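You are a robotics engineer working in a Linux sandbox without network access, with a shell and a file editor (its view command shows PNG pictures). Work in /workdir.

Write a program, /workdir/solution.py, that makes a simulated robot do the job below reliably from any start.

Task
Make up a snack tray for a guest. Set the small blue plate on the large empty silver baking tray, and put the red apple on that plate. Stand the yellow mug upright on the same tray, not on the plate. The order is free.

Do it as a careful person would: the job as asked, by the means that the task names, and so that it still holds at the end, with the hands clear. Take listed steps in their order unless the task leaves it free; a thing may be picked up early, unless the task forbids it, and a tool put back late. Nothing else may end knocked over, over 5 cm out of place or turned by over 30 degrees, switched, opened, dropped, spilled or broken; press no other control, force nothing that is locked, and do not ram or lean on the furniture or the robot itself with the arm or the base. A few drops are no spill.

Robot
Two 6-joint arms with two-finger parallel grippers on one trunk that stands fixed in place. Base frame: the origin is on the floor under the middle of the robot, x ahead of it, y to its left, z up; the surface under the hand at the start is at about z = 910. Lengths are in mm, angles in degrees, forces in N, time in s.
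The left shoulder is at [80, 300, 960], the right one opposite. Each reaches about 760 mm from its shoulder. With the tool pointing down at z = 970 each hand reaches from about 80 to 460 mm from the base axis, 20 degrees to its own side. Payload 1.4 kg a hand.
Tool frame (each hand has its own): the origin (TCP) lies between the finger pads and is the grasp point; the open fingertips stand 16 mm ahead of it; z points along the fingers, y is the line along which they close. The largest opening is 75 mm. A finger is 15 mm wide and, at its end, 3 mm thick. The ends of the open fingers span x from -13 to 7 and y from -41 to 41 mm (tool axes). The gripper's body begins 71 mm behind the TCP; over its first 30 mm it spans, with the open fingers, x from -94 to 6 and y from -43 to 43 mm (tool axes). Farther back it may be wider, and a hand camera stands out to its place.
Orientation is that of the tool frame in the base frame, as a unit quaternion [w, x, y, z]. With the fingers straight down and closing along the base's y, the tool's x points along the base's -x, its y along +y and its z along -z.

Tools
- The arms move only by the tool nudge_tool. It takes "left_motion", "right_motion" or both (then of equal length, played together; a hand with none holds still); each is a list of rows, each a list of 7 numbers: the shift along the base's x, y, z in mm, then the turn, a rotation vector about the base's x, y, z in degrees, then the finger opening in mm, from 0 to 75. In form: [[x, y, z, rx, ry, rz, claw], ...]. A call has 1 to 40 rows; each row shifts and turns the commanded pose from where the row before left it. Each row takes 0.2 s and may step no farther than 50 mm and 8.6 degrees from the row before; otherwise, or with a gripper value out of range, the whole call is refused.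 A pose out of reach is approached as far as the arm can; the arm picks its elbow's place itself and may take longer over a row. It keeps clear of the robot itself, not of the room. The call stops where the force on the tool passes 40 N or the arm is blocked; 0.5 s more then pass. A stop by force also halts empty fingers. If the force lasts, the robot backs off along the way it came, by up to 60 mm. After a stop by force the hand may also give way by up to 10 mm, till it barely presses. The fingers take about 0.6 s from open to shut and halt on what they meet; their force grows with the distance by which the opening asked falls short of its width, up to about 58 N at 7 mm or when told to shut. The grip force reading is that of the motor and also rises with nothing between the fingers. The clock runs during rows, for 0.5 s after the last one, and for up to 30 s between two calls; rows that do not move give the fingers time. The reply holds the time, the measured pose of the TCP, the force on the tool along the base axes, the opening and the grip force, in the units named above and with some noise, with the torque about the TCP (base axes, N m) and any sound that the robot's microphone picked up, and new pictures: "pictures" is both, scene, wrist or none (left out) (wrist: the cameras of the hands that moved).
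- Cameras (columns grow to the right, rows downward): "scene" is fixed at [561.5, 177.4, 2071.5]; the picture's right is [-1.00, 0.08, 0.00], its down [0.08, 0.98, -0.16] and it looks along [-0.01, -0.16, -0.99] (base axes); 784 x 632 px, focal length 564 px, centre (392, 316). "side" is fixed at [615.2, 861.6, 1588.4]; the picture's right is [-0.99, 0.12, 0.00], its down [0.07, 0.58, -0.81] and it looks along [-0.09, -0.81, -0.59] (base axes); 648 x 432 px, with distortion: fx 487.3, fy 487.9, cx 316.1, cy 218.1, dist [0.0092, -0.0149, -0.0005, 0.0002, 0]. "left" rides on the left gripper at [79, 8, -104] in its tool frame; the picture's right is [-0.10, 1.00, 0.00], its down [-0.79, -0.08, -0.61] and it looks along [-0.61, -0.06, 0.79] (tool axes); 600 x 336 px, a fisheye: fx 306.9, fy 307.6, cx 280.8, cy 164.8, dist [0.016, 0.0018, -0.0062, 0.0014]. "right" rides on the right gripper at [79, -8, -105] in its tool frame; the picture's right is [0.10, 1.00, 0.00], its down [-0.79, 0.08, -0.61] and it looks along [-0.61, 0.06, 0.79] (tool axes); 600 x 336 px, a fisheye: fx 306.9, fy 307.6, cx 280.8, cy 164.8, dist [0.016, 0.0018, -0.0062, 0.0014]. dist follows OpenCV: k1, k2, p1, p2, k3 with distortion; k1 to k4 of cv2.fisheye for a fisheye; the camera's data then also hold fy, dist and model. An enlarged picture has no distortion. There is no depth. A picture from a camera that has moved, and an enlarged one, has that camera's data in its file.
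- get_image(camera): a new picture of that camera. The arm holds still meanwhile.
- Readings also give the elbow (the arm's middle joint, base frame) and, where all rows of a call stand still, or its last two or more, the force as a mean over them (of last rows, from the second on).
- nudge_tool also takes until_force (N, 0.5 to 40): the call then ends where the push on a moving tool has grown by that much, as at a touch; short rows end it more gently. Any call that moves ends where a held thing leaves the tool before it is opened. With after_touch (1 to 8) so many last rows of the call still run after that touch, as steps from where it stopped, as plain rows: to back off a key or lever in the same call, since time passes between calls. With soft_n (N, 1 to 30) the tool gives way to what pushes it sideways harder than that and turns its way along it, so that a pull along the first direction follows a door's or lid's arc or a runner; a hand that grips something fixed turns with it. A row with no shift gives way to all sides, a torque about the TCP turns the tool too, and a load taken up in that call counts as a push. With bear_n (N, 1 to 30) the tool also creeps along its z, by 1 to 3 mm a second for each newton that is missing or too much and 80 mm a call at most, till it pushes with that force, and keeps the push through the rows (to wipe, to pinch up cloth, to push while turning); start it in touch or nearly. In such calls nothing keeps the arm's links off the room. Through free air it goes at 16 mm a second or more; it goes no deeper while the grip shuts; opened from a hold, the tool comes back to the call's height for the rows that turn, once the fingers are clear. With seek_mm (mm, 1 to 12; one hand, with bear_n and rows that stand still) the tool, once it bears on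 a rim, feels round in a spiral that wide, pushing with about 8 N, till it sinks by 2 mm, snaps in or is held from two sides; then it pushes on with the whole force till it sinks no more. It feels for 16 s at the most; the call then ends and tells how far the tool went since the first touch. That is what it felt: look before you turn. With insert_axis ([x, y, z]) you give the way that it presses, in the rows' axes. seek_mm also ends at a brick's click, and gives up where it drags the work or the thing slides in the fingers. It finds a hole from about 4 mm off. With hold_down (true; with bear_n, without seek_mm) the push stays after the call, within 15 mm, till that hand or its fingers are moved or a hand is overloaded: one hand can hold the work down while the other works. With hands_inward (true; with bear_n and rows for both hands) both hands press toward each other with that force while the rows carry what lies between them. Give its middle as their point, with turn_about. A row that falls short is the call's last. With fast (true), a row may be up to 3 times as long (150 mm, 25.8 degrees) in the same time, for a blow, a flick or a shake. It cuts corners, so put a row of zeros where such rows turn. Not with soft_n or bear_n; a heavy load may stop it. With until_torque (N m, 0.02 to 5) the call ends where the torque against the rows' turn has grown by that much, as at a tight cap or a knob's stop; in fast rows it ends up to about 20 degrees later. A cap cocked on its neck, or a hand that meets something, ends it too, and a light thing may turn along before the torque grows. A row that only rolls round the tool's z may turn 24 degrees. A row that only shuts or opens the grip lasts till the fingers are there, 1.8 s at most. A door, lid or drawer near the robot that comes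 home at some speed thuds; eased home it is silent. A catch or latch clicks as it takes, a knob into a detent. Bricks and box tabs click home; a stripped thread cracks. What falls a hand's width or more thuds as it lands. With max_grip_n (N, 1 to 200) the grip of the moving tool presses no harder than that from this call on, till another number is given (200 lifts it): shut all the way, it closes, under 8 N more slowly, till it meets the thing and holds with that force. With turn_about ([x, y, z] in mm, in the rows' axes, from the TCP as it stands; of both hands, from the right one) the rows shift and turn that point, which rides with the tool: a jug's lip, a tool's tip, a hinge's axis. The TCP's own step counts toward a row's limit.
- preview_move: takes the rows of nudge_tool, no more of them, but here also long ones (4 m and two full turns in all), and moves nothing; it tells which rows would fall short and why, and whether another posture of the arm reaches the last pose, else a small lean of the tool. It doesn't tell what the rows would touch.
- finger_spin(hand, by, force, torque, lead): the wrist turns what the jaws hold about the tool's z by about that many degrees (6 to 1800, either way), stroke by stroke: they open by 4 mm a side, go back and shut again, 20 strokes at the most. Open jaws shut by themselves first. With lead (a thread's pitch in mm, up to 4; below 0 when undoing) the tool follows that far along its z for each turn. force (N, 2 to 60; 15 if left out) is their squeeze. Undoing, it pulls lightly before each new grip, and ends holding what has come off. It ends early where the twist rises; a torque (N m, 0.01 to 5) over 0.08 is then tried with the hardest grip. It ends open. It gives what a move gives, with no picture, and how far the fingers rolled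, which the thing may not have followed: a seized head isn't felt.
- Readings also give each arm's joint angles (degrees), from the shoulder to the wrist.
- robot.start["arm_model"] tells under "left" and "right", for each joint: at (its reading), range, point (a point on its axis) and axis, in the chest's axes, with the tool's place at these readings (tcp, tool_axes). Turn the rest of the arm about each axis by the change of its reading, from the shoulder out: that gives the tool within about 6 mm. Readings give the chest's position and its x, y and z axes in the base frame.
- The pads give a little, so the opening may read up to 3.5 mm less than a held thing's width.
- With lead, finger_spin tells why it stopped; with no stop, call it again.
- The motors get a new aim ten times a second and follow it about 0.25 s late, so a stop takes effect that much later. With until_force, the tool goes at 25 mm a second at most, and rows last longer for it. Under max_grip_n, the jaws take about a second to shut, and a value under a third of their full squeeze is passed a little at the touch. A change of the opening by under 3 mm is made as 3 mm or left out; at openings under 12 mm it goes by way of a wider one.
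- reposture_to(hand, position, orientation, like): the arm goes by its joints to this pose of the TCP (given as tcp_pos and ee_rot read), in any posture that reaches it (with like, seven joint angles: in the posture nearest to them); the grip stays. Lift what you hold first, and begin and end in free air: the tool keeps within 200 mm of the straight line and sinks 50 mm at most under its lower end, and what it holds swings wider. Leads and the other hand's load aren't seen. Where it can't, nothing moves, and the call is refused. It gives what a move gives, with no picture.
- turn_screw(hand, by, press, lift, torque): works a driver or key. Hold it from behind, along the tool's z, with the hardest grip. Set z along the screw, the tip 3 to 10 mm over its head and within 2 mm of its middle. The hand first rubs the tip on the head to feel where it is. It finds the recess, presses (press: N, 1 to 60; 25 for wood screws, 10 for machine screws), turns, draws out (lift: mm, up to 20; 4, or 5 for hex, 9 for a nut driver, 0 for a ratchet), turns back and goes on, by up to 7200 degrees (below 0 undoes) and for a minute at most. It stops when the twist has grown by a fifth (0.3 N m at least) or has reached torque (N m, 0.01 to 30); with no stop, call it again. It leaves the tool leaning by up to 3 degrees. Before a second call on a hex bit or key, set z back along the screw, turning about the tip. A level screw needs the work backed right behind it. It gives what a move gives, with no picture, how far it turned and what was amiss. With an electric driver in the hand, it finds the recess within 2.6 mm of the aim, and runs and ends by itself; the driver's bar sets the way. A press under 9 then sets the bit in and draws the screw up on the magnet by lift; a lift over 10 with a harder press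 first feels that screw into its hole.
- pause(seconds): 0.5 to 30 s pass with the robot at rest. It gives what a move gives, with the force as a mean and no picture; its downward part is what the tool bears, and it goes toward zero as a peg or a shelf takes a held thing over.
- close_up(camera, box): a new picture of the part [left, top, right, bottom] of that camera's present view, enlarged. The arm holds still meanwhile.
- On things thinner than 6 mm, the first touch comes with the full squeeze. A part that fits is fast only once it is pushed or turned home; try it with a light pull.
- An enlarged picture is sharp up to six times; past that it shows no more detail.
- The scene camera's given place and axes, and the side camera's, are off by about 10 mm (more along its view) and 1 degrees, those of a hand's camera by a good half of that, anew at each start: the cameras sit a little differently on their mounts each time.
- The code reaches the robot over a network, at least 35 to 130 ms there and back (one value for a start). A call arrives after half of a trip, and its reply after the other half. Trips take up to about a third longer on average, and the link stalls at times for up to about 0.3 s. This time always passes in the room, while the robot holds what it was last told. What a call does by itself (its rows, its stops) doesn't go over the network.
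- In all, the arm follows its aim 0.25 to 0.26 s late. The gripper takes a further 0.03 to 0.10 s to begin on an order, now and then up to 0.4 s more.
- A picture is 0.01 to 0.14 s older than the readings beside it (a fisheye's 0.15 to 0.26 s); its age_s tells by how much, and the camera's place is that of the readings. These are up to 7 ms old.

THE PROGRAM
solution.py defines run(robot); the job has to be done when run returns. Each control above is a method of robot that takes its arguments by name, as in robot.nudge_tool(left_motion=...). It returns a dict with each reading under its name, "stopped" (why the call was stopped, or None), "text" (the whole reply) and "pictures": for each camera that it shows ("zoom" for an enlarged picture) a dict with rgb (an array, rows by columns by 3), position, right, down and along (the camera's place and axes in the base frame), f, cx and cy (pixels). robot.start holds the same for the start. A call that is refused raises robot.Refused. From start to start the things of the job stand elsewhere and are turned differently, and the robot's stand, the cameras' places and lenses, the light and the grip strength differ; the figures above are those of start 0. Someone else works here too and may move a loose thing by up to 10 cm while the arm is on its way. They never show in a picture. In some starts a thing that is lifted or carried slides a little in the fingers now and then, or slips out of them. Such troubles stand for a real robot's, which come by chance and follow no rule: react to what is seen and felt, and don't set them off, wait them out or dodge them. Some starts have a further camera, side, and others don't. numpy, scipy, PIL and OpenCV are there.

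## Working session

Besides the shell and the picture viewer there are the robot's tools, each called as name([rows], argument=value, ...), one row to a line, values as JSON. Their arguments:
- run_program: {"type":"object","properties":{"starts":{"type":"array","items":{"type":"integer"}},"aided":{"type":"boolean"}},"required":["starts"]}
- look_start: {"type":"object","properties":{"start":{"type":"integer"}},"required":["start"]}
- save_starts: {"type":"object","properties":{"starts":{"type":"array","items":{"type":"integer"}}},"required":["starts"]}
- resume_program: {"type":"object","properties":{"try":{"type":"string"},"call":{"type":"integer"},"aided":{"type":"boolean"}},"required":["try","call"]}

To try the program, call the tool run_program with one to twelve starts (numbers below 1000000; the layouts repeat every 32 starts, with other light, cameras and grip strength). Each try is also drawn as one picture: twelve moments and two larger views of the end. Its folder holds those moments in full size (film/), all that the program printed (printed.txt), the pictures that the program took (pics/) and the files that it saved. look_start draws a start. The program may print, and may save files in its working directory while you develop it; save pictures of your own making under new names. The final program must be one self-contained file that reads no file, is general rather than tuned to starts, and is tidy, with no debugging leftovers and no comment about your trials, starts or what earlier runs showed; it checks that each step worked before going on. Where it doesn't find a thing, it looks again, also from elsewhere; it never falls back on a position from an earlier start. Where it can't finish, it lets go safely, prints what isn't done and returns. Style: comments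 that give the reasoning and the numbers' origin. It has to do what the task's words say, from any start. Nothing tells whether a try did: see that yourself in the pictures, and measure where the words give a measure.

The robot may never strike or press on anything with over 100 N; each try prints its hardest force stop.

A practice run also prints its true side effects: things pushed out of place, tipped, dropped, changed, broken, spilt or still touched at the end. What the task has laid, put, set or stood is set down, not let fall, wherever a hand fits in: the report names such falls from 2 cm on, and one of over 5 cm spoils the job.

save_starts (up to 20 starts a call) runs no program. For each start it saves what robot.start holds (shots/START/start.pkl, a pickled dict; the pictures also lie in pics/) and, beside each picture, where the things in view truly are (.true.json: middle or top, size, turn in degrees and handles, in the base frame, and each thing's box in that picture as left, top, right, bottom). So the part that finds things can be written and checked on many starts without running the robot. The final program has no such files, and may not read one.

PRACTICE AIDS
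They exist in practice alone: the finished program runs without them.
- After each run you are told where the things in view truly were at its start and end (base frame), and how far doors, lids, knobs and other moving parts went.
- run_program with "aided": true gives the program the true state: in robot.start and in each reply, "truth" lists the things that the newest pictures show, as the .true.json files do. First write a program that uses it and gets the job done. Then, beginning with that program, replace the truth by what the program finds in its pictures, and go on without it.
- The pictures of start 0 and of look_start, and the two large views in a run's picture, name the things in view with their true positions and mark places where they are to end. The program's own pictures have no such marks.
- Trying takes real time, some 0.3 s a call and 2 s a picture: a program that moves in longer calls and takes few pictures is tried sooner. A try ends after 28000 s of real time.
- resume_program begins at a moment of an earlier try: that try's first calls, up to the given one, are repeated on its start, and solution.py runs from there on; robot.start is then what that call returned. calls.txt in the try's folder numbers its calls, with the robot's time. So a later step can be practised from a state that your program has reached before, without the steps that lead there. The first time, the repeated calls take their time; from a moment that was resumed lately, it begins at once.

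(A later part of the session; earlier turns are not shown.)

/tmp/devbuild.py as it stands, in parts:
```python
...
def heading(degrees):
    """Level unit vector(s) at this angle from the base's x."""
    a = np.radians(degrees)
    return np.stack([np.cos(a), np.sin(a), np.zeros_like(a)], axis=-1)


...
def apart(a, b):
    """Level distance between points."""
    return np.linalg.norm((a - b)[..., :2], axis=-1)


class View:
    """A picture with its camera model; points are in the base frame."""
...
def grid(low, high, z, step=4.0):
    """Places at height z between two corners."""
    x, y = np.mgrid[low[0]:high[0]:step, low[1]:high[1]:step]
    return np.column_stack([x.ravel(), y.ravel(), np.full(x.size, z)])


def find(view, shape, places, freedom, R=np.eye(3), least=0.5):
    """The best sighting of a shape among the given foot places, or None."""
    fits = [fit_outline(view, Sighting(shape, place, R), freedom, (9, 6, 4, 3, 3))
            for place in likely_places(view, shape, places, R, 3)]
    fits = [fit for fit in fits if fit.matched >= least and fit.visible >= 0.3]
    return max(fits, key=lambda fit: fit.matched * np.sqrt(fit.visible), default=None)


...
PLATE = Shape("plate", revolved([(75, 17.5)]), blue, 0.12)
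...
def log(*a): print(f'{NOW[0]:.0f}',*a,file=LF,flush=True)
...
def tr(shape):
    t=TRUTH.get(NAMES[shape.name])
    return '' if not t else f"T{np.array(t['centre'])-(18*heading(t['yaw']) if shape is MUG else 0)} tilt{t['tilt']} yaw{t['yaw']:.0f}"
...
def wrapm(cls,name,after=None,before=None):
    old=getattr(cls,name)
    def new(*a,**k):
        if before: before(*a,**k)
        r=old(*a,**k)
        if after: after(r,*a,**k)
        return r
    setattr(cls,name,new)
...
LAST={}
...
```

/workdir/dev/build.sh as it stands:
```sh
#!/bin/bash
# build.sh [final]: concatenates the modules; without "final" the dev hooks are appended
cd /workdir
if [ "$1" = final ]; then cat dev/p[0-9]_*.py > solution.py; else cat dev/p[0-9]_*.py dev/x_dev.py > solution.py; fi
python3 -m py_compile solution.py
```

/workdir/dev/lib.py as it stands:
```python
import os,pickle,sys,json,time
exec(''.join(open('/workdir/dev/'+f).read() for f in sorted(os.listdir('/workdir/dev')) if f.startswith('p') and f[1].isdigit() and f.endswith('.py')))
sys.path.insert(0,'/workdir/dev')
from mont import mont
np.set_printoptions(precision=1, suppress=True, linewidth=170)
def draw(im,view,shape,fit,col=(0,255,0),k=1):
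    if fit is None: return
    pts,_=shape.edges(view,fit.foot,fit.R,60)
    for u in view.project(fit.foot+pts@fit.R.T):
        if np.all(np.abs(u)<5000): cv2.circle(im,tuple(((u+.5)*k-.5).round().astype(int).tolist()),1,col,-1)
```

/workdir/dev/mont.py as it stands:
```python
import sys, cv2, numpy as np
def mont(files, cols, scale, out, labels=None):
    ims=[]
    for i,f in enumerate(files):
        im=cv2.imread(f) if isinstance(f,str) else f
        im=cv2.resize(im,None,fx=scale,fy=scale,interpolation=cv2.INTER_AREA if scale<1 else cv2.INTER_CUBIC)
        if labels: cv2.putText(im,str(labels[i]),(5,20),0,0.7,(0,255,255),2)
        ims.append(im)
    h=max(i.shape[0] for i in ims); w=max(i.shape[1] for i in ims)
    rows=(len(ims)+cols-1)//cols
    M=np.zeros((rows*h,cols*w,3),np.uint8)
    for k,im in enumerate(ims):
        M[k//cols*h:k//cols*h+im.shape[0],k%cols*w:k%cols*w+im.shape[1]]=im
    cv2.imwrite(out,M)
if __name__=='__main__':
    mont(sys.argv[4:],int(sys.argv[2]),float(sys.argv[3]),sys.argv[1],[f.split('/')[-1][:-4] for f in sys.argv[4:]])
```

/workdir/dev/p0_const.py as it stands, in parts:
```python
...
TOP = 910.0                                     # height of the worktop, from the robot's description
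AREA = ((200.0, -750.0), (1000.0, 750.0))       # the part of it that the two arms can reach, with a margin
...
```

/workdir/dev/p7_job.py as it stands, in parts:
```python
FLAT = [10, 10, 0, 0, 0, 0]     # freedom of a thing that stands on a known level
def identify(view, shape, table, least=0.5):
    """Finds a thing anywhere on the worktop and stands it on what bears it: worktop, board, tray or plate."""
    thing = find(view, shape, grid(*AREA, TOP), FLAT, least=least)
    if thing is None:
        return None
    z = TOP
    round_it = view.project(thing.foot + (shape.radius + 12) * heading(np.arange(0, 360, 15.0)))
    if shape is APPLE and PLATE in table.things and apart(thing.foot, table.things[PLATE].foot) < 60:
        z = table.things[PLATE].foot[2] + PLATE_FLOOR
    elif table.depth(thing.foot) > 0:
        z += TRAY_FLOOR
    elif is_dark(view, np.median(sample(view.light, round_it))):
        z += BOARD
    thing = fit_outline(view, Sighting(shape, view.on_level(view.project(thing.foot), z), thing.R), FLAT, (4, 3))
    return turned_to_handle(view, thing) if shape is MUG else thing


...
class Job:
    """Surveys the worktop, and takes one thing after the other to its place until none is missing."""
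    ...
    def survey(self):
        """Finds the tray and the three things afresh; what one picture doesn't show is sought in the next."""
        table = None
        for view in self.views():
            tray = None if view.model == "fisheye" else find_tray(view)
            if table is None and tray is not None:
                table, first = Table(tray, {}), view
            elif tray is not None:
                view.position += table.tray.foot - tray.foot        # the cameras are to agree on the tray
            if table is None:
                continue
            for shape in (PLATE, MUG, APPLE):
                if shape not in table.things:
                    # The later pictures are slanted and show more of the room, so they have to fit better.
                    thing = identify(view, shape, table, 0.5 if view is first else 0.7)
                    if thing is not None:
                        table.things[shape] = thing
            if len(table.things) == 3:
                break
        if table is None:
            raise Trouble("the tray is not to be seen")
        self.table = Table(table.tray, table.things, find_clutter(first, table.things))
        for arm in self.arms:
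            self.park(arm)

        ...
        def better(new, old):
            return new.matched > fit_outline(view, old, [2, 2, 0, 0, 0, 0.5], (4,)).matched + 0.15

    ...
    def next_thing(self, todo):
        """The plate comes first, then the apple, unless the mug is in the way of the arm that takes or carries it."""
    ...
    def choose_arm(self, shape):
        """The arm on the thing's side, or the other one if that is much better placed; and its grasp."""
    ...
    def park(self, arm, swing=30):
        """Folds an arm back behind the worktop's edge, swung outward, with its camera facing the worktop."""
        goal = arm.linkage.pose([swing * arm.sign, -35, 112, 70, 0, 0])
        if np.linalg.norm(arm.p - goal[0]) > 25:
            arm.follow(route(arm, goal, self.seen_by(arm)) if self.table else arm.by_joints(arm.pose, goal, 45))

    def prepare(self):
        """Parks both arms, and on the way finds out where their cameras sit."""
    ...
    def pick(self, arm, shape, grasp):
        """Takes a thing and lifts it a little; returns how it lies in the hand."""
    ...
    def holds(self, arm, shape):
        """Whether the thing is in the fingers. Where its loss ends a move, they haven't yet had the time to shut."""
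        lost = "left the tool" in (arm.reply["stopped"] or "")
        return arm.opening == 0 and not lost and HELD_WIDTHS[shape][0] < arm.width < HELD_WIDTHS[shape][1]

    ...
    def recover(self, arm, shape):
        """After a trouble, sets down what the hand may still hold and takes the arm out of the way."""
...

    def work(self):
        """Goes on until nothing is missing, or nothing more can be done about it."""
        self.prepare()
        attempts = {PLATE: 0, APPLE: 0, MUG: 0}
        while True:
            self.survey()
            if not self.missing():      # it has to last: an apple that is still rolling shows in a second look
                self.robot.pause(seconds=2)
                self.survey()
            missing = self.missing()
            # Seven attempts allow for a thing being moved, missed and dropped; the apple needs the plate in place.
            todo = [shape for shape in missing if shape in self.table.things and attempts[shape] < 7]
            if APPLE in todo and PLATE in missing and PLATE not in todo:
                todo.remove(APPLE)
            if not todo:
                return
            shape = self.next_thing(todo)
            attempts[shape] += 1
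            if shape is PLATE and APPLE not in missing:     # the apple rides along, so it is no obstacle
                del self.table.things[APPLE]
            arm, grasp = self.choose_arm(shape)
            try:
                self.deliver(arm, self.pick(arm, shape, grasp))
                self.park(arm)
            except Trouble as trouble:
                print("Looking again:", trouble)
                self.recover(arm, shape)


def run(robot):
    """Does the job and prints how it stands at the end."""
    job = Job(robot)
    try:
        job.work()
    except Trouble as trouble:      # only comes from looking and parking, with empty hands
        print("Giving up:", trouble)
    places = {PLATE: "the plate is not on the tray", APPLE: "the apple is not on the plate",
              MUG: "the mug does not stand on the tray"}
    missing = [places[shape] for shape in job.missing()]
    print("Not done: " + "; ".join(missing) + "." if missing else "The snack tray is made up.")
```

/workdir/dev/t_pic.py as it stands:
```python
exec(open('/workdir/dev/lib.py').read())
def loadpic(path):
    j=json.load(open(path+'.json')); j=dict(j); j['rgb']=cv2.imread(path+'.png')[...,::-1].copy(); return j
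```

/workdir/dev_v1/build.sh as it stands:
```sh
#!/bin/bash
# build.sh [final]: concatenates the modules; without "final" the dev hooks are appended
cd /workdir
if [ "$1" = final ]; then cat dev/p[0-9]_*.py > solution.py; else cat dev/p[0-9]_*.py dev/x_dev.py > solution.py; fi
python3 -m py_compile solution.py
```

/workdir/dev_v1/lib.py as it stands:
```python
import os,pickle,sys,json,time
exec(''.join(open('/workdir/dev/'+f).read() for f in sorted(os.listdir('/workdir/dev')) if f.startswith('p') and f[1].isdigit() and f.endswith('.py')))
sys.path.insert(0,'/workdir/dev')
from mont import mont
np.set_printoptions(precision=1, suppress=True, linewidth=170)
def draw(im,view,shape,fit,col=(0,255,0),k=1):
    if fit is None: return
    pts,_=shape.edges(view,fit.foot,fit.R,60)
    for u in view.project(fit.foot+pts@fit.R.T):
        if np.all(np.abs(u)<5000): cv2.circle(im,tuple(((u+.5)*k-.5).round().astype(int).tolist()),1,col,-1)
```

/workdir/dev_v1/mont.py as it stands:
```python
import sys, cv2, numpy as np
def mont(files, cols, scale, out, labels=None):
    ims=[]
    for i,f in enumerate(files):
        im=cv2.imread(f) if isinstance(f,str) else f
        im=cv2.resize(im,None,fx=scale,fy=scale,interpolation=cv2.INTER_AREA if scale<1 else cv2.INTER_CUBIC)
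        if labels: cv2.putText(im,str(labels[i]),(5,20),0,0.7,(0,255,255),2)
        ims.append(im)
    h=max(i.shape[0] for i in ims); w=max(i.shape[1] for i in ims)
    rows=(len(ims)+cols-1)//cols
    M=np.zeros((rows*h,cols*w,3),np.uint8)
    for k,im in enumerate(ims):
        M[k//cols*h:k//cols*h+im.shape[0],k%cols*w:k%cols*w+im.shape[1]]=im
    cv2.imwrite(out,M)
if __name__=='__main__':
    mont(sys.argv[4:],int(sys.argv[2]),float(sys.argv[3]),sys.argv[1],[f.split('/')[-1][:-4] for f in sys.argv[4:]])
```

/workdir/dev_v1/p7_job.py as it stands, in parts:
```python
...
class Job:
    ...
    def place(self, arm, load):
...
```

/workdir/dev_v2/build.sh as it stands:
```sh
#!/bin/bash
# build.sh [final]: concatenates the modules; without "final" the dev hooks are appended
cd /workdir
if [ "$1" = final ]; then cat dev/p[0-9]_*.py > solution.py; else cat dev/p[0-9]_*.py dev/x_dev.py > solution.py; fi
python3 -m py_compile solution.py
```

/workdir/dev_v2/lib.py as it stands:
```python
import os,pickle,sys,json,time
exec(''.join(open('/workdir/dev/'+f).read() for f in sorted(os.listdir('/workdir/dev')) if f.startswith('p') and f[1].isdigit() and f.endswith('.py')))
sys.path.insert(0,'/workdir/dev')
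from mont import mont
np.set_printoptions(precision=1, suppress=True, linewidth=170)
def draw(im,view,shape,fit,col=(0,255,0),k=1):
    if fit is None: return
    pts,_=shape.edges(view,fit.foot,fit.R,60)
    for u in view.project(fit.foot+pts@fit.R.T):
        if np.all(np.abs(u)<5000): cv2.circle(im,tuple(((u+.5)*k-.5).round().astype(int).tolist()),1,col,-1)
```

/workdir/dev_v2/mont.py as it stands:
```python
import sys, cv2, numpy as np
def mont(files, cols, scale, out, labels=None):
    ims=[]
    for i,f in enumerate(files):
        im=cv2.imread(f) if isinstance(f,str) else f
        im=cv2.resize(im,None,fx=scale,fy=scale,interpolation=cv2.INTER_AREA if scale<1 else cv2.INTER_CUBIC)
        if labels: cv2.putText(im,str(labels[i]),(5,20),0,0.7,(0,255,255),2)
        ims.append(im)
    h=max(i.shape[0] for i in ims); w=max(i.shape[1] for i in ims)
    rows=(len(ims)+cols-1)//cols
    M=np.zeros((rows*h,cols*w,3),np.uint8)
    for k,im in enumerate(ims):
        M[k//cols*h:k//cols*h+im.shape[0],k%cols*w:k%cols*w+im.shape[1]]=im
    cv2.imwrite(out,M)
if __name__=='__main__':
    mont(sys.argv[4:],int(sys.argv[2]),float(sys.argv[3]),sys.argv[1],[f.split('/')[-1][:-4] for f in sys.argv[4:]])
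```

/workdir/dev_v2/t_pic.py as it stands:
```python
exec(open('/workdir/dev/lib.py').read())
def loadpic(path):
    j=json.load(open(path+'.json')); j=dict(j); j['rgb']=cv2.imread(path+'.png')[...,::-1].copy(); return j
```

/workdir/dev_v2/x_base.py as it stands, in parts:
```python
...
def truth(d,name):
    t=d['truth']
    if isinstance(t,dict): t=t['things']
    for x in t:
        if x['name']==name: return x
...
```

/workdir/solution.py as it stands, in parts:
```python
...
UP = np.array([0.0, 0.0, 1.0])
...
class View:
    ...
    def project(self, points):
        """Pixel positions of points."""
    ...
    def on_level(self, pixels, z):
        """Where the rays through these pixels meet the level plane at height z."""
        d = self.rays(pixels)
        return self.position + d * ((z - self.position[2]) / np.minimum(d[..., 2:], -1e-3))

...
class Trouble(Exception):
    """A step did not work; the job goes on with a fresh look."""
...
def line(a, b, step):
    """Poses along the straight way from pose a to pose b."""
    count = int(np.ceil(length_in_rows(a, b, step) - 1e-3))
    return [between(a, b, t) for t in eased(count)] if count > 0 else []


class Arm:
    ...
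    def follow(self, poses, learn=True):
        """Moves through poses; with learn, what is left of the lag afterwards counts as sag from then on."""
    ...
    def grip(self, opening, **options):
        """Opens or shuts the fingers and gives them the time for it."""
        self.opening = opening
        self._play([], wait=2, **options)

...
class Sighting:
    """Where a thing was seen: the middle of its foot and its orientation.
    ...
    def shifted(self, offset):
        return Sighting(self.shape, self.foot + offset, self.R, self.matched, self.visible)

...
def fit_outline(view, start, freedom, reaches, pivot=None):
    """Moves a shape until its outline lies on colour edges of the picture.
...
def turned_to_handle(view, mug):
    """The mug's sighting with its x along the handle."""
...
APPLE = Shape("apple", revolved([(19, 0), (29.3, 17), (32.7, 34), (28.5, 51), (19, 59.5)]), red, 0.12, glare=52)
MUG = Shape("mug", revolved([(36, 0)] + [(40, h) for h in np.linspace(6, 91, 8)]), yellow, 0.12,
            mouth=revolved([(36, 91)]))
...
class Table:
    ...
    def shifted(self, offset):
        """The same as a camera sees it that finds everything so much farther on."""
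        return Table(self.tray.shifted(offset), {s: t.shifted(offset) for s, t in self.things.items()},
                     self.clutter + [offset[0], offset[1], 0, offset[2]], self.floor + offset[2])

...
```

```bash
cd /workdir; for s in 245 294 341; do grep "locate plate" runs/024_start$s/log.txt | head -5 | sed 's/ d \[.*\] m/ m/; s/tool \[.*\] w/w/' | cut -c1-140; echo; done; grep "apple" runs/024_start373/log.txt | head -6 | cut -c1-220
```

```text
20  v1 locate plate [ 508.  -396.5  906.2] m1.00 v0.70 w20.4 T[ 503. -393.  934.] tilt0 yaw64
22  v2 locate plate [ 528.6 -357.7  903.2] m1.00 v0.59 w20.4 T[ 512. -343.  934.] tilt0 yaw64
41  v4 locate plate [ 516.  -347.1  906. ] m1.00 v0.82 w20.4 T[ 512. -343.  934.] tilt0 yaw64
43  v5 locate plate [ 514.6 -348.9  906.4] m0.99 v0.86 w20.4 T[ 512. -343.  934.] tilt0 yaw64
46  v6 locate plate [ 516.8 -345.5  908.1] m0.99 v0.81 w20.4 T[ 512. -343.  934.] tilt0 yaw64

27  v1 locate plate [ 475.1 -514.4  944.5] m1.00 v0.73 w20.0 T[ 479. -501.  934.] tilt0 yaw8
29  v2 locate plate [ 468.5 -544.2  954.4] m0.70 v0.89 w20.0 T[ 494. -567.  934.] tilt0 yaw8
48  v4 locate plate [ 488.7 -575.5  947. ] m1.00 v0.72 w20.0 T[ 494. -567.  934.] tilt0 yaw8
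50  v5 locate plate [ 485.8 -574.9  946.6] m1.00 v0.76 w20.0 T[ 494. -567.  934.] tilt0 yaw8
54  v6 locate plate [ 487.8 -574.6  944.8] m0.99 v0.74 w20.0 T[ 494. -567.  934.] tilt0 yaw8

20  v1 locate plate [ 501.5 -391.2  904.3] m1.00 v0.74 w19.8 T[ 503. -393.  934.] tilt0 yaw64
22  v2 locate plate [ 553.9 -343.1  902.1] m1.00 v0.40 w19.8 T[ 545. -333.  934.] tilt0 yaw64
42  v4 locate plate [ 551.2 -337.5  900.8] m1.00 v0.70 w19.8 T[ 545. -333.  934.] tilt0 yaw64
44  v5 locate plate [ 547.4 -336.7  903.6] m1.00 v0.69 w19.8 T[ 545. -333.  934.] tilt0 yaw64
47  v6 locate plate [ 549.6 -334.5  905.5] m1.00 v0.68 w19.8 T[ 545. -333.  934.] tilt0 yaw64

8 v0 SURVEY tray [487.7  43.5 910. ] -10 m1.00 | plate [ 513.2 -389.9  924. ] m0.96 | mug [477.  402.2 910. ] m0.95 h-125 | apple [722.5 344.3 910. ] m1.00 clutter 133
69 v10 SURVEY tray [487.7  43.4 910. ] -11 m0.98 | plate [551.7  55.3 914. ] m0.94 | mug [477.  402.3 910. ] m0.95 h-125 | apple [722.4 344.3 910. ] m1.00 clutter 133
69 PLAN left apple mug_first False cost 1.71 1.85 tilt 55.0 yaw -16 y [0.5 0.8 0.4]
79 v11 CHANGED tray [487.7  43.4 910. ] -11 m0.98 | plate [551.7  55.3 914. ] m0.94 | mug [477.  402.3 910. ] m0.95 h-125 | apple [643.8 359.2 910. ] m0.52
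82  v12 locate apple [637.5 362.  915.8] d [-6.4  2.8  5.8] up [-0.  0.] m1.00 v0.58 tool [ 46.1 -34.5  29.2] w74.9 T[636. 363. 940.] tilt0 yaw-178
82 PLAN left apple mug_first False cost 0.33 0.5 tilt 49.0 yaw 16 y [-0.3  1.   0. ]
```

```bash
cd /workdir; cat > dev/x_blind.py <<'E'

# ---- blind test ----
_identify=identify
def identify(view,shape,table,least=0.5):
    if shape is APPLE or (shape is MUG and view.model!='fisheye' and not LAST.get('gripped_mug')): return None
    r=_identify(view,shape,table,least)
    if view.model=='fisheye': log('FISHEYE',shape.name,None if r is None else (r.foot,round(r.matched,2)),tr(shape))
    return r
wrapm(Job,'deliver',lambda r,job,arm,load: load.shape is MUG and LAST.update(gripped_mug=True))
E
dev/build.sh; cat dev/x_blind.py >> solution.py
```

```text
(no output)
```

run_program(starts=[299], aided=true)

```text
start 299: the program ran to its end; ended at 135 s after 94 calls; force stops 0; side effects: none; picture: runs/025_start299/film.png
truly, at the start (base frame, mm): small plate middle [543.0, -421.0, 934.0], turned 26.0 degrees; baking tray middle [595.0, 27.0, 919.0], turned 17.0 degrees; eating apple middle [671.0, 269.0, 940.0], turned 10.0 degrees; mug middle [468.0, 435.0, 956.0], turned 177.0 degrees; granite worktop saver middle [580.0, -400.0, 917.0], turned -178.0 degrees; crockery cupboard left door middle [394.0, 262.0, 498.0], turned to 0.0 degrees (shut 0.0, open 100.0); sink cupboard left door middle [132.0, -612.0, 498.0], turned to 0.0 degrees (shut 0.0, open 84.0)
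truly, at the end (base frame, mm): small plate middle [637.0, 62.0, 924.0], turned 73.0 degrees; baking tray middle [595.0, 27.0, 919.0], turned 17.0 degrees; eating apple middle [671.0, 269.0, 940.0], turned 10.0 degrees; mug middle [468.0, 435.0, 956.0], turned 177.0 degrees; granite worktop saver middle [580.0, -400.0, 917.0], turned -178.0 degrees
truly, parts that move: crockery cupboard left door turns from 0 (shut) to 100 (open) degrees: 0 at the start, 0 to 0 on the way, 0 at the end; sink cupboard left door turns from 0 (shut) to 84 (open) degrees: 0 at the start, 0 to 0 on the way, 0 at the end
Not done: the apple is not on the plate; the mug does not stand on the tray.
```

```bash
cd /workdir; dev/build.sh final; grep "FISHEYE\|SURVEY\|TROUBLE\|TEXT\|PLAN" runs/025_start299/log.txt | cut -c1-170
```

```text
19 FISHEYE mug None T[486.  434.1 956. ] tilt0 yaw177
22 FISHEYE mug None T[486.  434.1 956. ] tilt0 yaw177
28 FISHEYE mug None T[486.  434.1 956. ] tilt0 yaw177
34 FISHEYE mug (array([537.3, 501.2, 910. ]), np.float64(0.74)) T[486.  434.1 956. ] tilt0 yaw177
45 v0 SURVEY tray [558.9  21.6 910. ] 17 m0.58 | plate [ 508.3 -425.3  924. ] m0.94 | mug [537.3 501.2 910. ] m0.74 h40 clutter 212
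45 PLAN right plate mug_first False cost 0.0 0.07 tilt 60.0 yaw -16 y [ 0.5 -0.1  0.9]
52 PLAN right plate mug_first False cost 0.0 0.42 tilt 60.0 yaw -14 y [ 0.5 -0.1  0.9]
107 FISHEYE mug None T[486.  434.1 956. ] tilt0 yaw177
111 FISHEYE mug None T[486.  434.1 956. ] tilt0 yaw177
117 FISHEYE mug None T[486.  434.1 956. ] tilt0 yaw177
123 FISHEYE mug None T[486.  434.1 956. ] tilt0 yaw177
127 FISHEYE mug None T[486.  434.1 956. ] tilt0 yaw177
133 FISHEYE mug None T[486.  434.1 956. ] tilt0 yaw177
135 v10 SURVEY tray [558.9  21.4 910. ] 17 m0.57 | plate [594.2  56.5 914. ] m0.90 clutter 218
```

```bash
cd /workdir; P=runs/025_start299/pics; ls $P | grep png | head -24 | tr '\n' ' '; L=($(ls $P/*_left.png | sed -n 4,6p) $(ls $P/*_right.png | sed -n 4,6p)); python3 dev/mont.py view/m.png 3 0.75 ${L[@]}
```

```text
000_left.png 000_right.png 000_scene.png 000_side.png 002_left.png 004_left.png 007_right.png 010_right.png 011_scene.png 012_side.png 015_scene.png 016_left.png 018_scene.png 019_left.png 022_scene.png 023_left.png 027_scene.png 028_right.png 030_scene.png 031_right.png 034_scene.png 035_right.png 039_scene.png 040_right.png 
```

View /workdir/view/m.png

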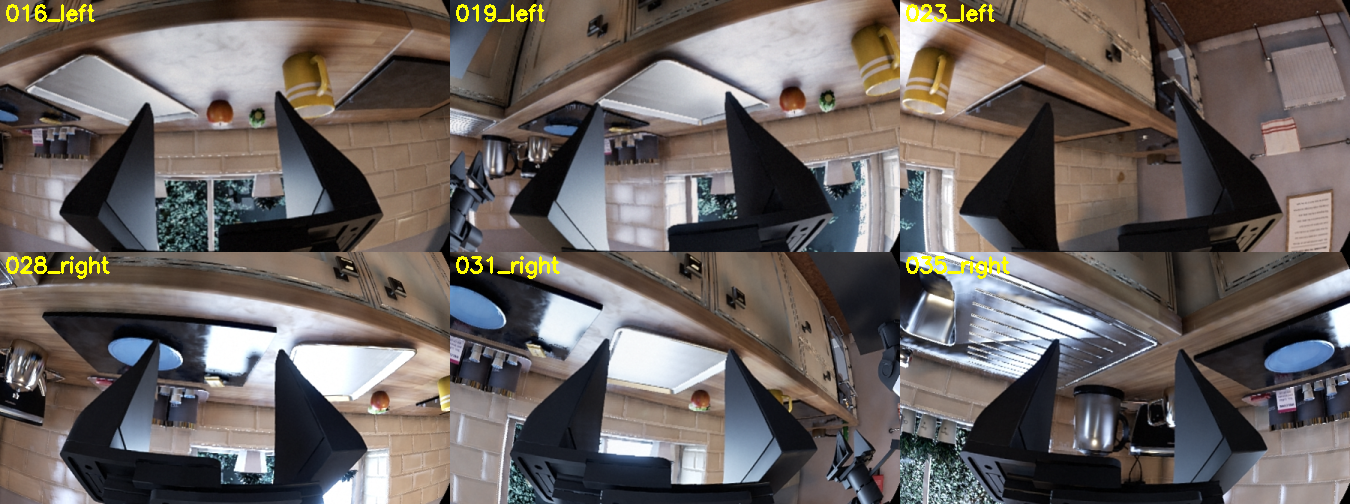

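```bash
cd /workdir; cat > dev/t_x.py <<'E'
exec(open('/workdir/dev/t_pic.py').read())
import glob, multiprocessing as mp
def test(path,truth):
    v=View(loadpic(path)); o=path.split('/')[1][4:]+' '+path.split('/')[-1]
    for shape in (PLATE,MUG,APPLE):
        places=grid(*AREA,TOP); d=apart(places,v.position); places=places[(d<600)&(d>100)]
        f=find(v,shape,places,[15,15,15,0,0,0] if shape is APPLE else [15,15,15,3,3,0],least=0.5)
        o+=f' | {shape.name} D{apart(truth[shape],v.position):.0f} '+('-' if f is None else f'm{f.matched:.2f} v{f.visible:.2f} e{apart(f.foot,truth[shape]):.0f} z{f.foot[2]-TOP:.0f}')
    return o
def truth_of(s):
    th={t['name']:t for t in json.load(open(f'shots/{s%32}/pics/000_scene.true.json'))['things']}
    return {PLATE:np.array(th['small plate']['centre']),MUG:np.array(th['mug']['centre'])-18*heading(th['mug']['yaw']),APPLE:np.array(th['eating apple']['centre'])}
def job(a): return test(a[0],truth_of(a[1]))
X=[(f'runs/025_start299/pics/{n}',299) for n in ('016_left','019_left','023_left','028_right','031_right','035_right')]
for d in sorted(glob.glob('runs/022_*'))[:7]:
    for side in ('left','right'):
        X.append((sorted(glob.glob(d+f'/pics/00[1-9]_{side}.png')+glob.glob(d+f'/pics/010_{side}.png'))[-1][:-4],int(d.split('start')[-1])))
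with mp.Pool(2) as P:
    for o in P.imap(job,X): print(o)
E
OMP_NUM_THREADS=1 python3 dev/t_x.py
```

```text
start299 016_left | plate D841 - | mug D381 m0.61 v1.00 e21 z-29 | apple D546 m0.88 v1.00 e18 z-45
start299 019_left | plate D816 m0.59 v1.00 e216 z-6 | mug D404 m0.85 v0.76 e32 z-6 | apple D556 m0.94 v1.00 e30 z-34
start299 023_left | plate D905 - | mug D410 m0.55 v0.92 e42 z-31 | apple D595 m0.70 v1.00 e293 z-8
start299 028_right | plate D432 m0.78 v1.00 e1 z-3 | mug D824 - | apple D793 -
start299 031_right | plate D448 m0.98 v0.73 e6 z-11 | mug D800 - | apple D777 -
start299 035_right | plate D460 m0.98 v1.00 e18 z12 | mug D890 - | apple D860 -
start233 004_left | plate D836 - | mug D436 m0.68 v1.00 e46 z20 | apple D677 m0.52 v1.00 e296 z4
start233 009_right | plate D402 m0.96 v1.00 e15 z2 | mug D883 - | apple D897 -
start236 003_left | plate D816 - | mug D390 m0.71 v1.00 e11 z9 | apple D511 m0.55 v1.00 e198 z36
start236 007_right | plate D419 m0.93 v1.00 e21 z-1 | mug D873 - | apple D905 -
start238 004_left | plate D875 - | mug D452 m0.76 v1.00 e22 z-4 | apple D518 m0.85 v1.00 e121 z-9
start238 009_right | plate D431 m0.88 v1.00 e14 z5 | mug D763 - | apple D892 -
start240 004_left | plate D831 - | mug D335 m0.78 v1.00 e1 z19 | apple D651 m0.55 v1.00 e391 z35
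start240 009_right | plate D385 m0.89 v1.00 e8 z-12 | mug D732 - | apple D783 -
start243 003_left | plate D874 m0.69 v0.50 e543 z2 | mug D294 m0.90 v0.63 e11 z-3 | apple D458 m1.00 v1.00 e13 z-3
start243 007_right | plate D378 m1.00 v1.00 e14 z-2 | mug D595 - | apple D737 -
start245 003_left | plate D829 - | mug D366 - | apple D604 m0.71 v1.00 e232 z-7
start245 007_right | plate D397 m0.99 v1.00 e9 z2 | mug D827 - | apple D916 -
start248 003_left | plate D728 - | mug D297 m0.67 v1.00 e24 z-2 | apple D626 m0.80 v1.00 e25 z9
start248 008_right | plate D382 m0.90 v1.00 e11 z14 | mug D718 - | apple D901 -
```

```bash
cd /workdir; python3 - <<'E'
def edit(path, *pairs):
    s=open(path).read()
    for a,b in pairs:
        assert s.count(a)==1,(path,a,s.count(a))
        s=s.replace(a,b)
    open(path,'w').write(s)
edit('dev/p7_job.py',
('''    thing = find(view, shape, grid(*AREA, TOP), FLAT, least=least)
''','''    places, freedom, from_hand = grid(*AREA, TOP), FLAT, view.model == "fisheye"
    if from_hand:
        # That camera looks low and is some degrees off, so the thing's size has to tell how far away it is.
        # At 600 mm the apple is only 33 pixels wide, and farther things are left to the other hand.
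        places, freedom = places[apart(places, view.position) < 600], [15, 15, 15, 0, 0, 0]
    thing = find(view, shape, places, freedom, least=least)
'''),
('''    thing = fit_outline(view, Sighting(shape, view.on_level(view.project(thing.foot), z), thing.R), FLAT, (4, 3))
    return turned_to_handle(view, thing) if shape is MUG else thing
''','''    if not from_hand:
        thing = fit_outline(view, Sighting(shape, view.on_level(view.project(thing.foot), z), thing.R), FLAT, (4, 3))
    if shape is MUG:
        thing = turned_to_handle(view, thing)
    return thing.shifted((z - thing.foot[2]) * UP)
'''))
E
dev/build.sh; cat dev/x_blind.py >> solution.py
```

```text
(no output)
```

run_program(starts=[299,298], aided=true)

```text
start 299: the program ran to its end; ended at 230 s after 157 calls; force stops 0; side effects: none; picture: runs/026_start299/film.png
truly, at the start (base frame, mm): small plate middle [543.0, -421.0, 934.0], turned 26.0 degrees; baking tray middle [595.0, 27.0, 919.0], turned 17.0 degrees; eating apple middle [671.0, 269.0, 940.0], turned 10.0 degrees; mug middle [468.0, 435.0, 956.0], turned 177.0 degrees; granite worktop saver middle [580.0, -400.0, 917.0], turned -178.0 degrees; crockery cupboard left door middle [394.0, 262.0, 498.0], turned to 0.0 degrees (shut 0.0, open 100.0); sink cupboard left door middle [132.0, -612.0, 498.0], turned to 0.0 degrees (shut 0.0, open 84.0)
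truly, at the end (base frame, mm): small plate middle [629.0, 16.0, 924.0], turned 56.0 degrees; baking tray middle [595.0, 27.0, 919.0], turned 17.0 degrees; eating apple middle [671.0, 269.0, 940.0], turned 10.0 degrees; mug middle [523.0, 385.0, 956.0], turned 177.0 degrees; granite worktop saver middle [580.0, -400.0, 917.0], turned -178.0 degrees
truly, parts that move: crockery cupboard left door turns from 0 (shut) to 100 (open) degrees: 0 at the start, 0 to 0 on the way, 0 at the end; sink cupboard left door turns from 0 (shut) to 84 (open) degrees: 0 at the start, 0 to 0 on the way, 0 at the end
Looking again: the mug is not seen where it was
Looking again: the mug is not seen where it was
Not done: the apple is not on the plate; the mug does not stand on the tray.

start 298: the program ran to its end; ended at 245 s after 171 calls; force stops 0; side effects: mug was let fall 4 cm into its place; picture: runs/026_start298/film.png
truly, at the start (base frame, mm): small plate middle [496.0, -320.0, 934.0], turned 11.0 degrees; baking tray middle [544.0, 122.0, 919.0], turned 107.0 degrees; eating apple middle [616.0, 427.0, 940.0], turned 18.0 degrees; mug middle [441.0, 440.0, 956.0], turned 125.0 degrees; granite worktop saver middle [580.0, -350.0, 917.0], turned -178.0 degrees; wrapped biscuit middle [663.0, -218.0, 937.0], turned -160.0 degrees; wrapped biscuit middle [665.0, -215.0, 928.0], turned -120.0 degrees; crockery cupboard left door middle [394.0, 312.0, 498.0], turned to 0.0 degrees (shut 0.0, open 100.0); crockery cupboard right door middle [394.0, -204.0, 498.0], turned to 0.0 degrees (shut 0.0, open 88.0)
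truly, at the end (base frame, mm): small plate middle [573.0, 109.0, 924.0], turned 64.0 degrees; baking tray middle [544.0, 122.0, 919.0], turned 107.0 degrees; eating apple middle [616.0, 427.0, 940.0], turned 18.0 degrees; mug middle [442.0, 361.0, 956.0], turned 119.0 degrees; granite worktop saver middle [580.0, -350.0, 917.0], turned -178.0 degrees
truly, parts that move: crockery cupboard left door turns from 0 (shut) to 100 (open) degrees: 0 at the start, 0 to 0 on the way, 0 at the end; crockery cupboard right door turns from 0 (shut) to 88 (open) degrees: 0 at the start, 0 to 0 on the way, 0 at the end
Looking again: the plate is not seen where it was
Looking again: the left arm stopped: stopped in row 10 (left hand): the held thing left the tool; the commanded pose is now the measured one
Not done: the apple is not on the plate; the mug does not stand on the tray.
```

```bash
cd /workdir; dev/build.sh final; for s in 299 298; do grep "FISHEYE\|TROUBLE\|TEXT\|PLAN" runs/026_start$s/log.txt | cut -c1-120; echo; done
```

```text
19 FISHEYE mug None T[486.  434.1 956. ] tilt0 yaw177
22 FISHEYE mug None T[486.  434.1 956. ] tilt0 yaw177
28 FISHEYE mug None T[486.  434.1 956. ] tilt0 yaw177
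34 FISHEYE mug None T[486.  434.1 956. ] tilt0 yaw177
37 FISHEYE mug None T[486.  434.1 956. ] tilt0 yaw177
43 FISHEYE mug None T[486.  434.1 956. ] tilt0 yaw177
45 PLAN right plate mug_first False cost 0.0 0.34 tilt 60.0 yaw -16 y [ 0.5 -0.1  0.9]
51 PLAN right plate mug_first False cost 0.0 1.0 tilt 60.0 yaw -14 y [ 0.5 -0.1  0.9]
108 FISHEYE mug None T[486.  434.1 956. ] tilt0 yaw177
112 FISHEYE mug (array([485.1, 455.3, 910. ]), np.float64(0.71)) T[486.  434.1 956. ] tilt0 yaw177
136 PLAN left mug mug_first False cost 0.04 0.05 tilt 26.0 yaw 20 y [-0.3  0.9  0. ]
140 TROUBLE the mug is not seen where it was
152 FISHEYE mug None T[486.  434.1 956. ] tilt0 yaw177
155 FISHEYE mug (array([483.7, 455.6, 910. ]), np.float64(0.71)) T[486.  434.1 956. ] tilt0 yaw177
178 PLAN left mug mug_first False cost 0.34 0.35 tilt 26.0 yaw 60 y [-0.9  0.5  0. ]
183 PLAN left mug mug_first False cost 0.35 0.37 tilt 26.0 yaw -13 y [0.2 1.  0. ]
191 TROUBLE the mug is not seen where it was
202 FISHEYE mug None T[541.  384.1 956. ] tilt0 yaw177
206 FISHEYE mug None T[541.  384.1 956. ] tilt0 yaw177
212 FISHEYE mug None T[541.  384.1 956. ] tilt0 yaw177
218 FISHEYE mug None T[541.  384.1 956. ] tilt0 yaw177
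222 FISHEYE mug None T[541.  384.1 956. ] tilt0 yaw177
228 FISHEYE mug None T[541.  384.1 956. ] tilt0 yaw177

18 FISHEYE mug (array([454.1, 423.1, 910. ]), np.float64(0.82)) T[451.3 425.3 956. ] tilt0 yaw125
44 PLAN right plate mug_first False cost 0.0 0.05 tilt 60.0 yaw -1 y [ 0.5 -0.   0.9]
50 PLAN right plate mug_first False cost 0.0 0.05 tilt 60.0 yaw -2 y [ 0.5 -0.   0.9]
52 TROUBLE the plate is not seen where it was
66 FISHEYE mug (array([454.3, 423.6, 910. ]), np.float64(0.78)) T[451.3 425.3 956. ] tilt0 yaw125
92 PLAN right plate mug_first False cost 0.0 0.05 tilt 60.0 yaw -7 y [ 0.5 -0.1  0.9]
99 PLAN right plate mug_first False cost 0.0 0.05 tilt 60.0 yaw -7 y [ 0.5 -0.1  0.9]
157 FISHEYE mug (array([454.6, 423.8, 910. ]), np.float64(0.76)) T[451.3 425.3 956. ] tilt0 yaw125
184 PLAN left mug mug_first False cost 0.0 0.06 tilt 22.0 yaw 17 y [-0.3  1.   0. ]
189 PLAN left mug mug_first False cost 0.0 0.06 tilt 22.0 yaw 17 y [-0.3  1.   0. ]
206    TEXT ['stopped in row 10 (left hand): the held thing left the tool; the commanded pose is now the measured one']
206 TROUBLE the left arm stopped: stopped in row 10 (left hand): the held thing left the tool; the commanded pose is now
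218 FISHEYE mug None T[450.7 345.3 956. ] tilt0 yaw119
222 FISHEYE mug None T[450.7 345.3 956. ] tilt0 yaw119
228 FISHEYE mug None T[450.7 345.3 956. ] tilt0 yaw119
233 FISHEYE mug None T[450.7 345.3 956. ] tilt0 yaw119
237 FISHEYE mug None T[450.7 345.3 956. ] tilt0 yaw119
243 FISHEYE mug None T[450.7 345.3 956. ] tilt0 yaw119
```

```bash
cd /workdir; python3 - <<'E'
def edit(path, *pairs):
    s=open(path).read()
    for a,b in pairs:
        assert s.count(a)==1,(path,a,s.count(a))
        s=s.replace(a,b)
    open(path,'w').write(s)
s=open('dev/p7_job.py').read()
old=s[s.index('    def work(self):'):s.index('def run(robot):')]
new='''    def work(self):
        """Goes on until nothing is missing, or nothing more can be done about it."""
        self.prepare()
        attempts = {PLATE: 0, APPLE: 0, MUG: 0}
        # What has slipped out may lean on a rim, which doesn't show from above: it is set down anew wherever it lies.
        dropped = set()
        while True:
            self.survey()
            if not self.missing():      # it has to last: an apple that is still rolling shows in a second look
                self.robot.pause(seconds=2)
                self.survey()
            missing = self.missing()
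            # Seven attempts allow for a thing being moved, missed and dropped; the apple needs the plate in place.
            todo = [shape for shape, count in attempts.items()
                    if (shape in missing or shape in dropped) and shape in self.table.things and count < 7]
            if APPLE in todo and PLATE in missing and PLATE not in todo:
                todo.remove(APPLE)
            if not todo:
                return
            shape = self.next_thing(todo)
            attempts[shape] += 1
            if shape is PLATE and APPLE not in missing:     # the apple rides along, so it is no obstacle
                del self.table.things[APPLE]
                self.mug_first = False
            arm, grasp = self.choose_arm(shape)
            try:
                self.deliver(arm, self.pick(arm, shape, grasp))
                dropped.discard(shape)
                self.park(arm)
            except Trouble as trouble:
                print("Looking again:", trouble)
                if arm.opening == 0 and not self.holds(arm, shape):
                    dropped.add(shape)
                self.recover(arm, shape)


'''
edit('dev/p7_job.py',(old,new),
('''                    # The later pictures are slanted and show more of the room, so they have to fit better.
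                    thing = identify(view, shape, table, 0.5 if view is first else 0.7)
''','''                    # The later pictures are slanted and show more of the room, so they have to fit better,
                    # though from the side the mug's stripes and handle break a third of its outline.
                    thing = identify(view, shape, table, 0.5 if view is first else 0.58 if shape is MUG else 0.7)
'''))
E
cat > dev/x_drop2.py <<'E'

# ---- drop each thing once, over its place ----
_lower=Job.lower; DROPPED=set(); _deliver=Job.deliver
def deliver(job,arm,load): LAST['load']=load.shape; return _deliver(job,arm,load)
def lower(job,arm,p,R):
    if LAST['load'] not in DROPPED:
        DROPPED.add(LAST['load']); arm.grip(min(75,arm.width+14)); arm.follow(line(arm.pose,(arm.p+(0 if LAST['load'] is PLATE else 25)*UP-40*arm.R[:,2],arm.R),15)); arm.grip(0.0); raise Trouble('dropped')
    return _lower(job,arm,p,R)
Job.lower=lower; Job.deliver=deliver
E
dev/build.sh; awk 'length>120{print FILENAME": "FNR": "length}' dev/p*.py; cat dev/x_drop2.py >> solution.py
```

```text
(no output)
```

run_program(starts=[302,304,314], aided=true)

```text
start 302: the program ran to its end; ended at 486 s after 305 calls; force stops 0; side effects: keeper tipped; picture: runs/027_start302/film.png
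truly, at the start (base frame, mm): small plate middle [535.0, -430.0, 934.0], turned -37.0 degrees; baking tray middle [681.0, 1.0, 919.0], turned -170.0 degrees; eating apple middle [627.0, 387.0, 940.0], turned -26.0 degrees; mug middle [542.0, 274.0, 956.0], turned -173.0 degrees; granite worktop saver middle [580.0, -400.0, 917.0], turned -178.0 degrees; crockery cupboard left door middle [394.0, 262.0, 498.0], turned to 0.0 degrees (shut 0.0, open 100.0); sink cupboard left door middle [132.0, -612.0, 498.0], turned to 0.0 degrees (shut 0.0, open 84.0)
truly, at the end (base frame, mm): small plate middle [650.0, 48.0, 924.0], turned -17.0 degrees; baking tray middle [681.0, 1.0, 919.0], turned -170.0 degrees; eating apple middle [643.0, 37.0, 949.0], turned -14.0 degrees; mug middle [577.0, -60.0, 960.0], turned 136.0 degrees; granite worktop saver middle [580.0, -400.0, 917.0], turned -178.0 degrees
truly, parts that move: crockery cupboard left door turns from 0 (shut) to 100 (open) degrees: 0 at the start, 0 to 0 on the way, 0 at the end; sink cupboard left door turns from 0 (shut) to 84 (open) degrees: 0 at the start, 0 to 0 on the way, 0 at the end
Looking again: dropped
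Looking again: dropped
Looking again: dropped
Looking again: the apple was missed
Looking again: the apple is not seen where it was
Looking again: the apple is not seen where it was
Looking again: the apple is not seen where it was
Looking again: the apple is not seen where it was
The snack tray is made up.

start 304: the program ran to its end; ended at 470 s after 297 calls; force stops 0; side effects: keeper tipped; picture: runs/027_start304/film.png
truly, at the start (base frame, mm): small plate middle [490.0, -401.0, 934.0], turned -5.0 degrees; baking tray middle [596.0, -121.0, 919.0], turned -178.0 degrees; eating apple middle [731.0, 139.0, 940.0], turned -58.0 degrees; mug middle [433.0, 325.0, 956.0], turned 134.0 degrees; granite worktop saver middle [580.0, -500.0, 917.0], turned -178.0 degrees; crockery cupboard left door middle [394.0, 162.0, 498.0], turned to 0.0 degrees (shut 0.0, open 100.0); sink cupboard left door middle [132.0, -712.0, 498.0], turned to 0.0 degrees (shut 0.0, open 84.0); wrapped biscuit middle [663.0, -368.0, 937.0], turned -160.0 degrees; wrapped biscuit middle [665.0, -365.0, 928.0], turned -120.0 degrees
truly, at the end (base frame, mm): small plate middle [621.0, -101.0, 924.0], turned 30.0 degrees; baking tray middle [596.0, -121.0, 919.0], turned -178.0 degrees; eating apple middle [821.0, 106.0, 940.0], turned -82.0 degrees; mug middle [480.0, -162.0, 960.0], turned 132.0 degrees; granite worktop saver middle [580.0, -500.0, 917.0], turned -178.0 degrees
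truly, parts that move: crockery cupboard left door turns from 0 (shut) to 100 (open) degrees: 0 at the start, 0 to 0 on the way, 0 at the end; sink cupboard left door turns from 0 (shut) to 84 (open) degrees: 0 at the start, 0 to 0 on the way, 0 at the end; crockery cupboard right door turns from 0 (shut) to 88 (open) degrees: 0 at the start, 0 to 0 on the way, 0 at the end
Looking again: dropped
Looking again: the left arm stopped: stopped in row 2 (left hand): the held thing left the tool; the commanded pose is now the measured one
Looking again: the apple was missed
Looking again: the apple was missed
Looking again: the apple is not seen where it was
Looking again: the apple was missed
Looking again: the apple was missed
Looking again: the left arm stopped: stopped in row 2 (left hand): the arm was blocked (hand on something outside); the commanded pose is now the measured one
Looking again: dropped
Not done: the apple is not on the plate.

start 314: the program ran to its end; ended at 308 s after 220 calls; force stops 0; side effects: none; picture: runs/027_start314/film.png
truly, at the start (base frame, mm): small plate middle [532.0, -346.0, 934.0], turned -177.0 degrees; baking tray middle [595.0, 113.0, 919.0], turned 9.0 degrees; eating apple middle [694.0, 374.0, 940.0], turned -159.0 degrees; mug middle [458.0, 370.0, 956.0], turned -76.0 degrees; granite worktop saver middle [580.0, -300.0, 917.0], turned -178.0 degrees; crockery cupboard left door middle [394.0, 362.0, 498.0], turned to 0.0 degrees (shut 0.0, open 100.0); teapot lid middle [628.0, -695.0, 1037.0], turned -180.0 degrees; teapot middle [622.0, -698.0, 969.0], turned -152.0 degrees
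truly, at the end (base frame, mm): small plate middle [636.0, 137.0, 924.0], turned -147.0 degrees; baking tray middle [595.0, 113.0, 919.0], turned 9.0 degrees; eating apple middle [648.0, 135.0, 949.0], turned 168.0 degrees; mug middle [479.0, 124.0, 960.0], turned -115.0 degrees; granite worktop saver middle [580.0, -300.0, 917.0], turned -178.0 degrees
truly, parts that move: crockery cupboard left door turns from 0 (shut) to 100 (open) degrees: 0 at the start, 0 to 0 on the way, 0 at the end
Looking again: dropped
Looking again: dropped
Looking again: dropped
The snack tray is made up.
```

```bash
cd /workdir; dev/build.sh final; for s in 302 304 314; do grep "TROUBLE\|TEXT\|PLAN\|grip 0.0" runs/027_start$s/log.txt | awk '/PLAN/{printf "[%s %s c%s] ",$3,$4,$9} /grip/{printf "w%s ",$4} /TROUBLE|TEXT/{printf "%s; ",substr($0,1,70)}'; echo; echo; done
```

```text
[right plate c2.88] [right plate c2.92] w3.3 w0.0 62 TROUBLE dropped; [left plate c3.23] [left plate c3.81] w3.3 [left mug c2.24] [left mug c2.13] w9.7 w0.0 175 TROUBLE dropped; [right mug c2.97] [right mug c2.76] w9.0 [left apple c1.29] [left apple c1.28] w62.5 w0.0 282 TROUBLE dropped; [left apple c1.54] [left apple c0.96] w0.0 322 TROUBLE the apple was missed; [left apple c0.62] [left apple c2.34] 348 TROUBLE the apple is not seen where it was; [left apple c2.43] 369 TROUBLE the apple is not seen where it was; [left apple c3.03] [left apple c8.14] 397 TROUBLE the apple is not seen where it was; [left apple c1.99] [left apple c0.52] 427 TROUBLE the apple is not seen where it was; [left apple c0.68] [left apple c0.78] w55.9 

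[right plate c2.2] [right plate c2.25] w3.4 w0.0 58 TROUBLE dropped; [right plate c2.51] [right plate c2.37] w3.5 [left apple c1.86] [left apple c35.08] w58.1 147    TEXT ['stopped in row 2 (left hand): the held thing left the to; 147 TROUBLE the left arm stopped: stopped in row 2 (left hand): the he; [left apple c71.78] [right apple c313.25] [left apple c67.17] w0.0 185 TROUBLE the apple was missed; [left apple c71.04] [right apple c318.09] [left apple c71.85] w0.0 224 TROUBLE the apple was missed; [left apple c87.36] [right apple c328.65] 245 TROUBLE the apple is not seen where it was; [left apple c88.34] [right apple c328.76] [left apple c83.17] w0.0 284 TROUBLE the apple was missed; [left apple c89.5] [right apple c328.6] [left apple c83.72] w0.0 322 TROUBLE the apple was missed; [left apple c94.75] [right apple c335.22] [left apple c88.33] 357    TEXT ['stopped in row 2 (left hand): the arm was blocked (hand ; 357 TROUBLE the left arm stopped: stopped in row 2 (left hand): the ar; [left mug c1.34] [left mug c1.4] w8.7 w0.0 421 TROUBLE dropped; [right mug c0.04] [right mug c0.04] w7.2 

[right plate c0.25] [right plate c0.1] w3.5 w0.0 55 TROUBLE dropped; [left plate c0.54] [left plate c0.4] w5.0 [left mug c0.09] [left mug c0.12] w6.2 w0.0 156 TROUBLE dropped; [left apple c0.45] [left apple c0.52] w64.8 w0.0 209 TROUBLE dropped; [left apple c0.4] [left apple c0.42] w63.2 [left mug c0.12] [left mug c0.13] w6.7 
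```

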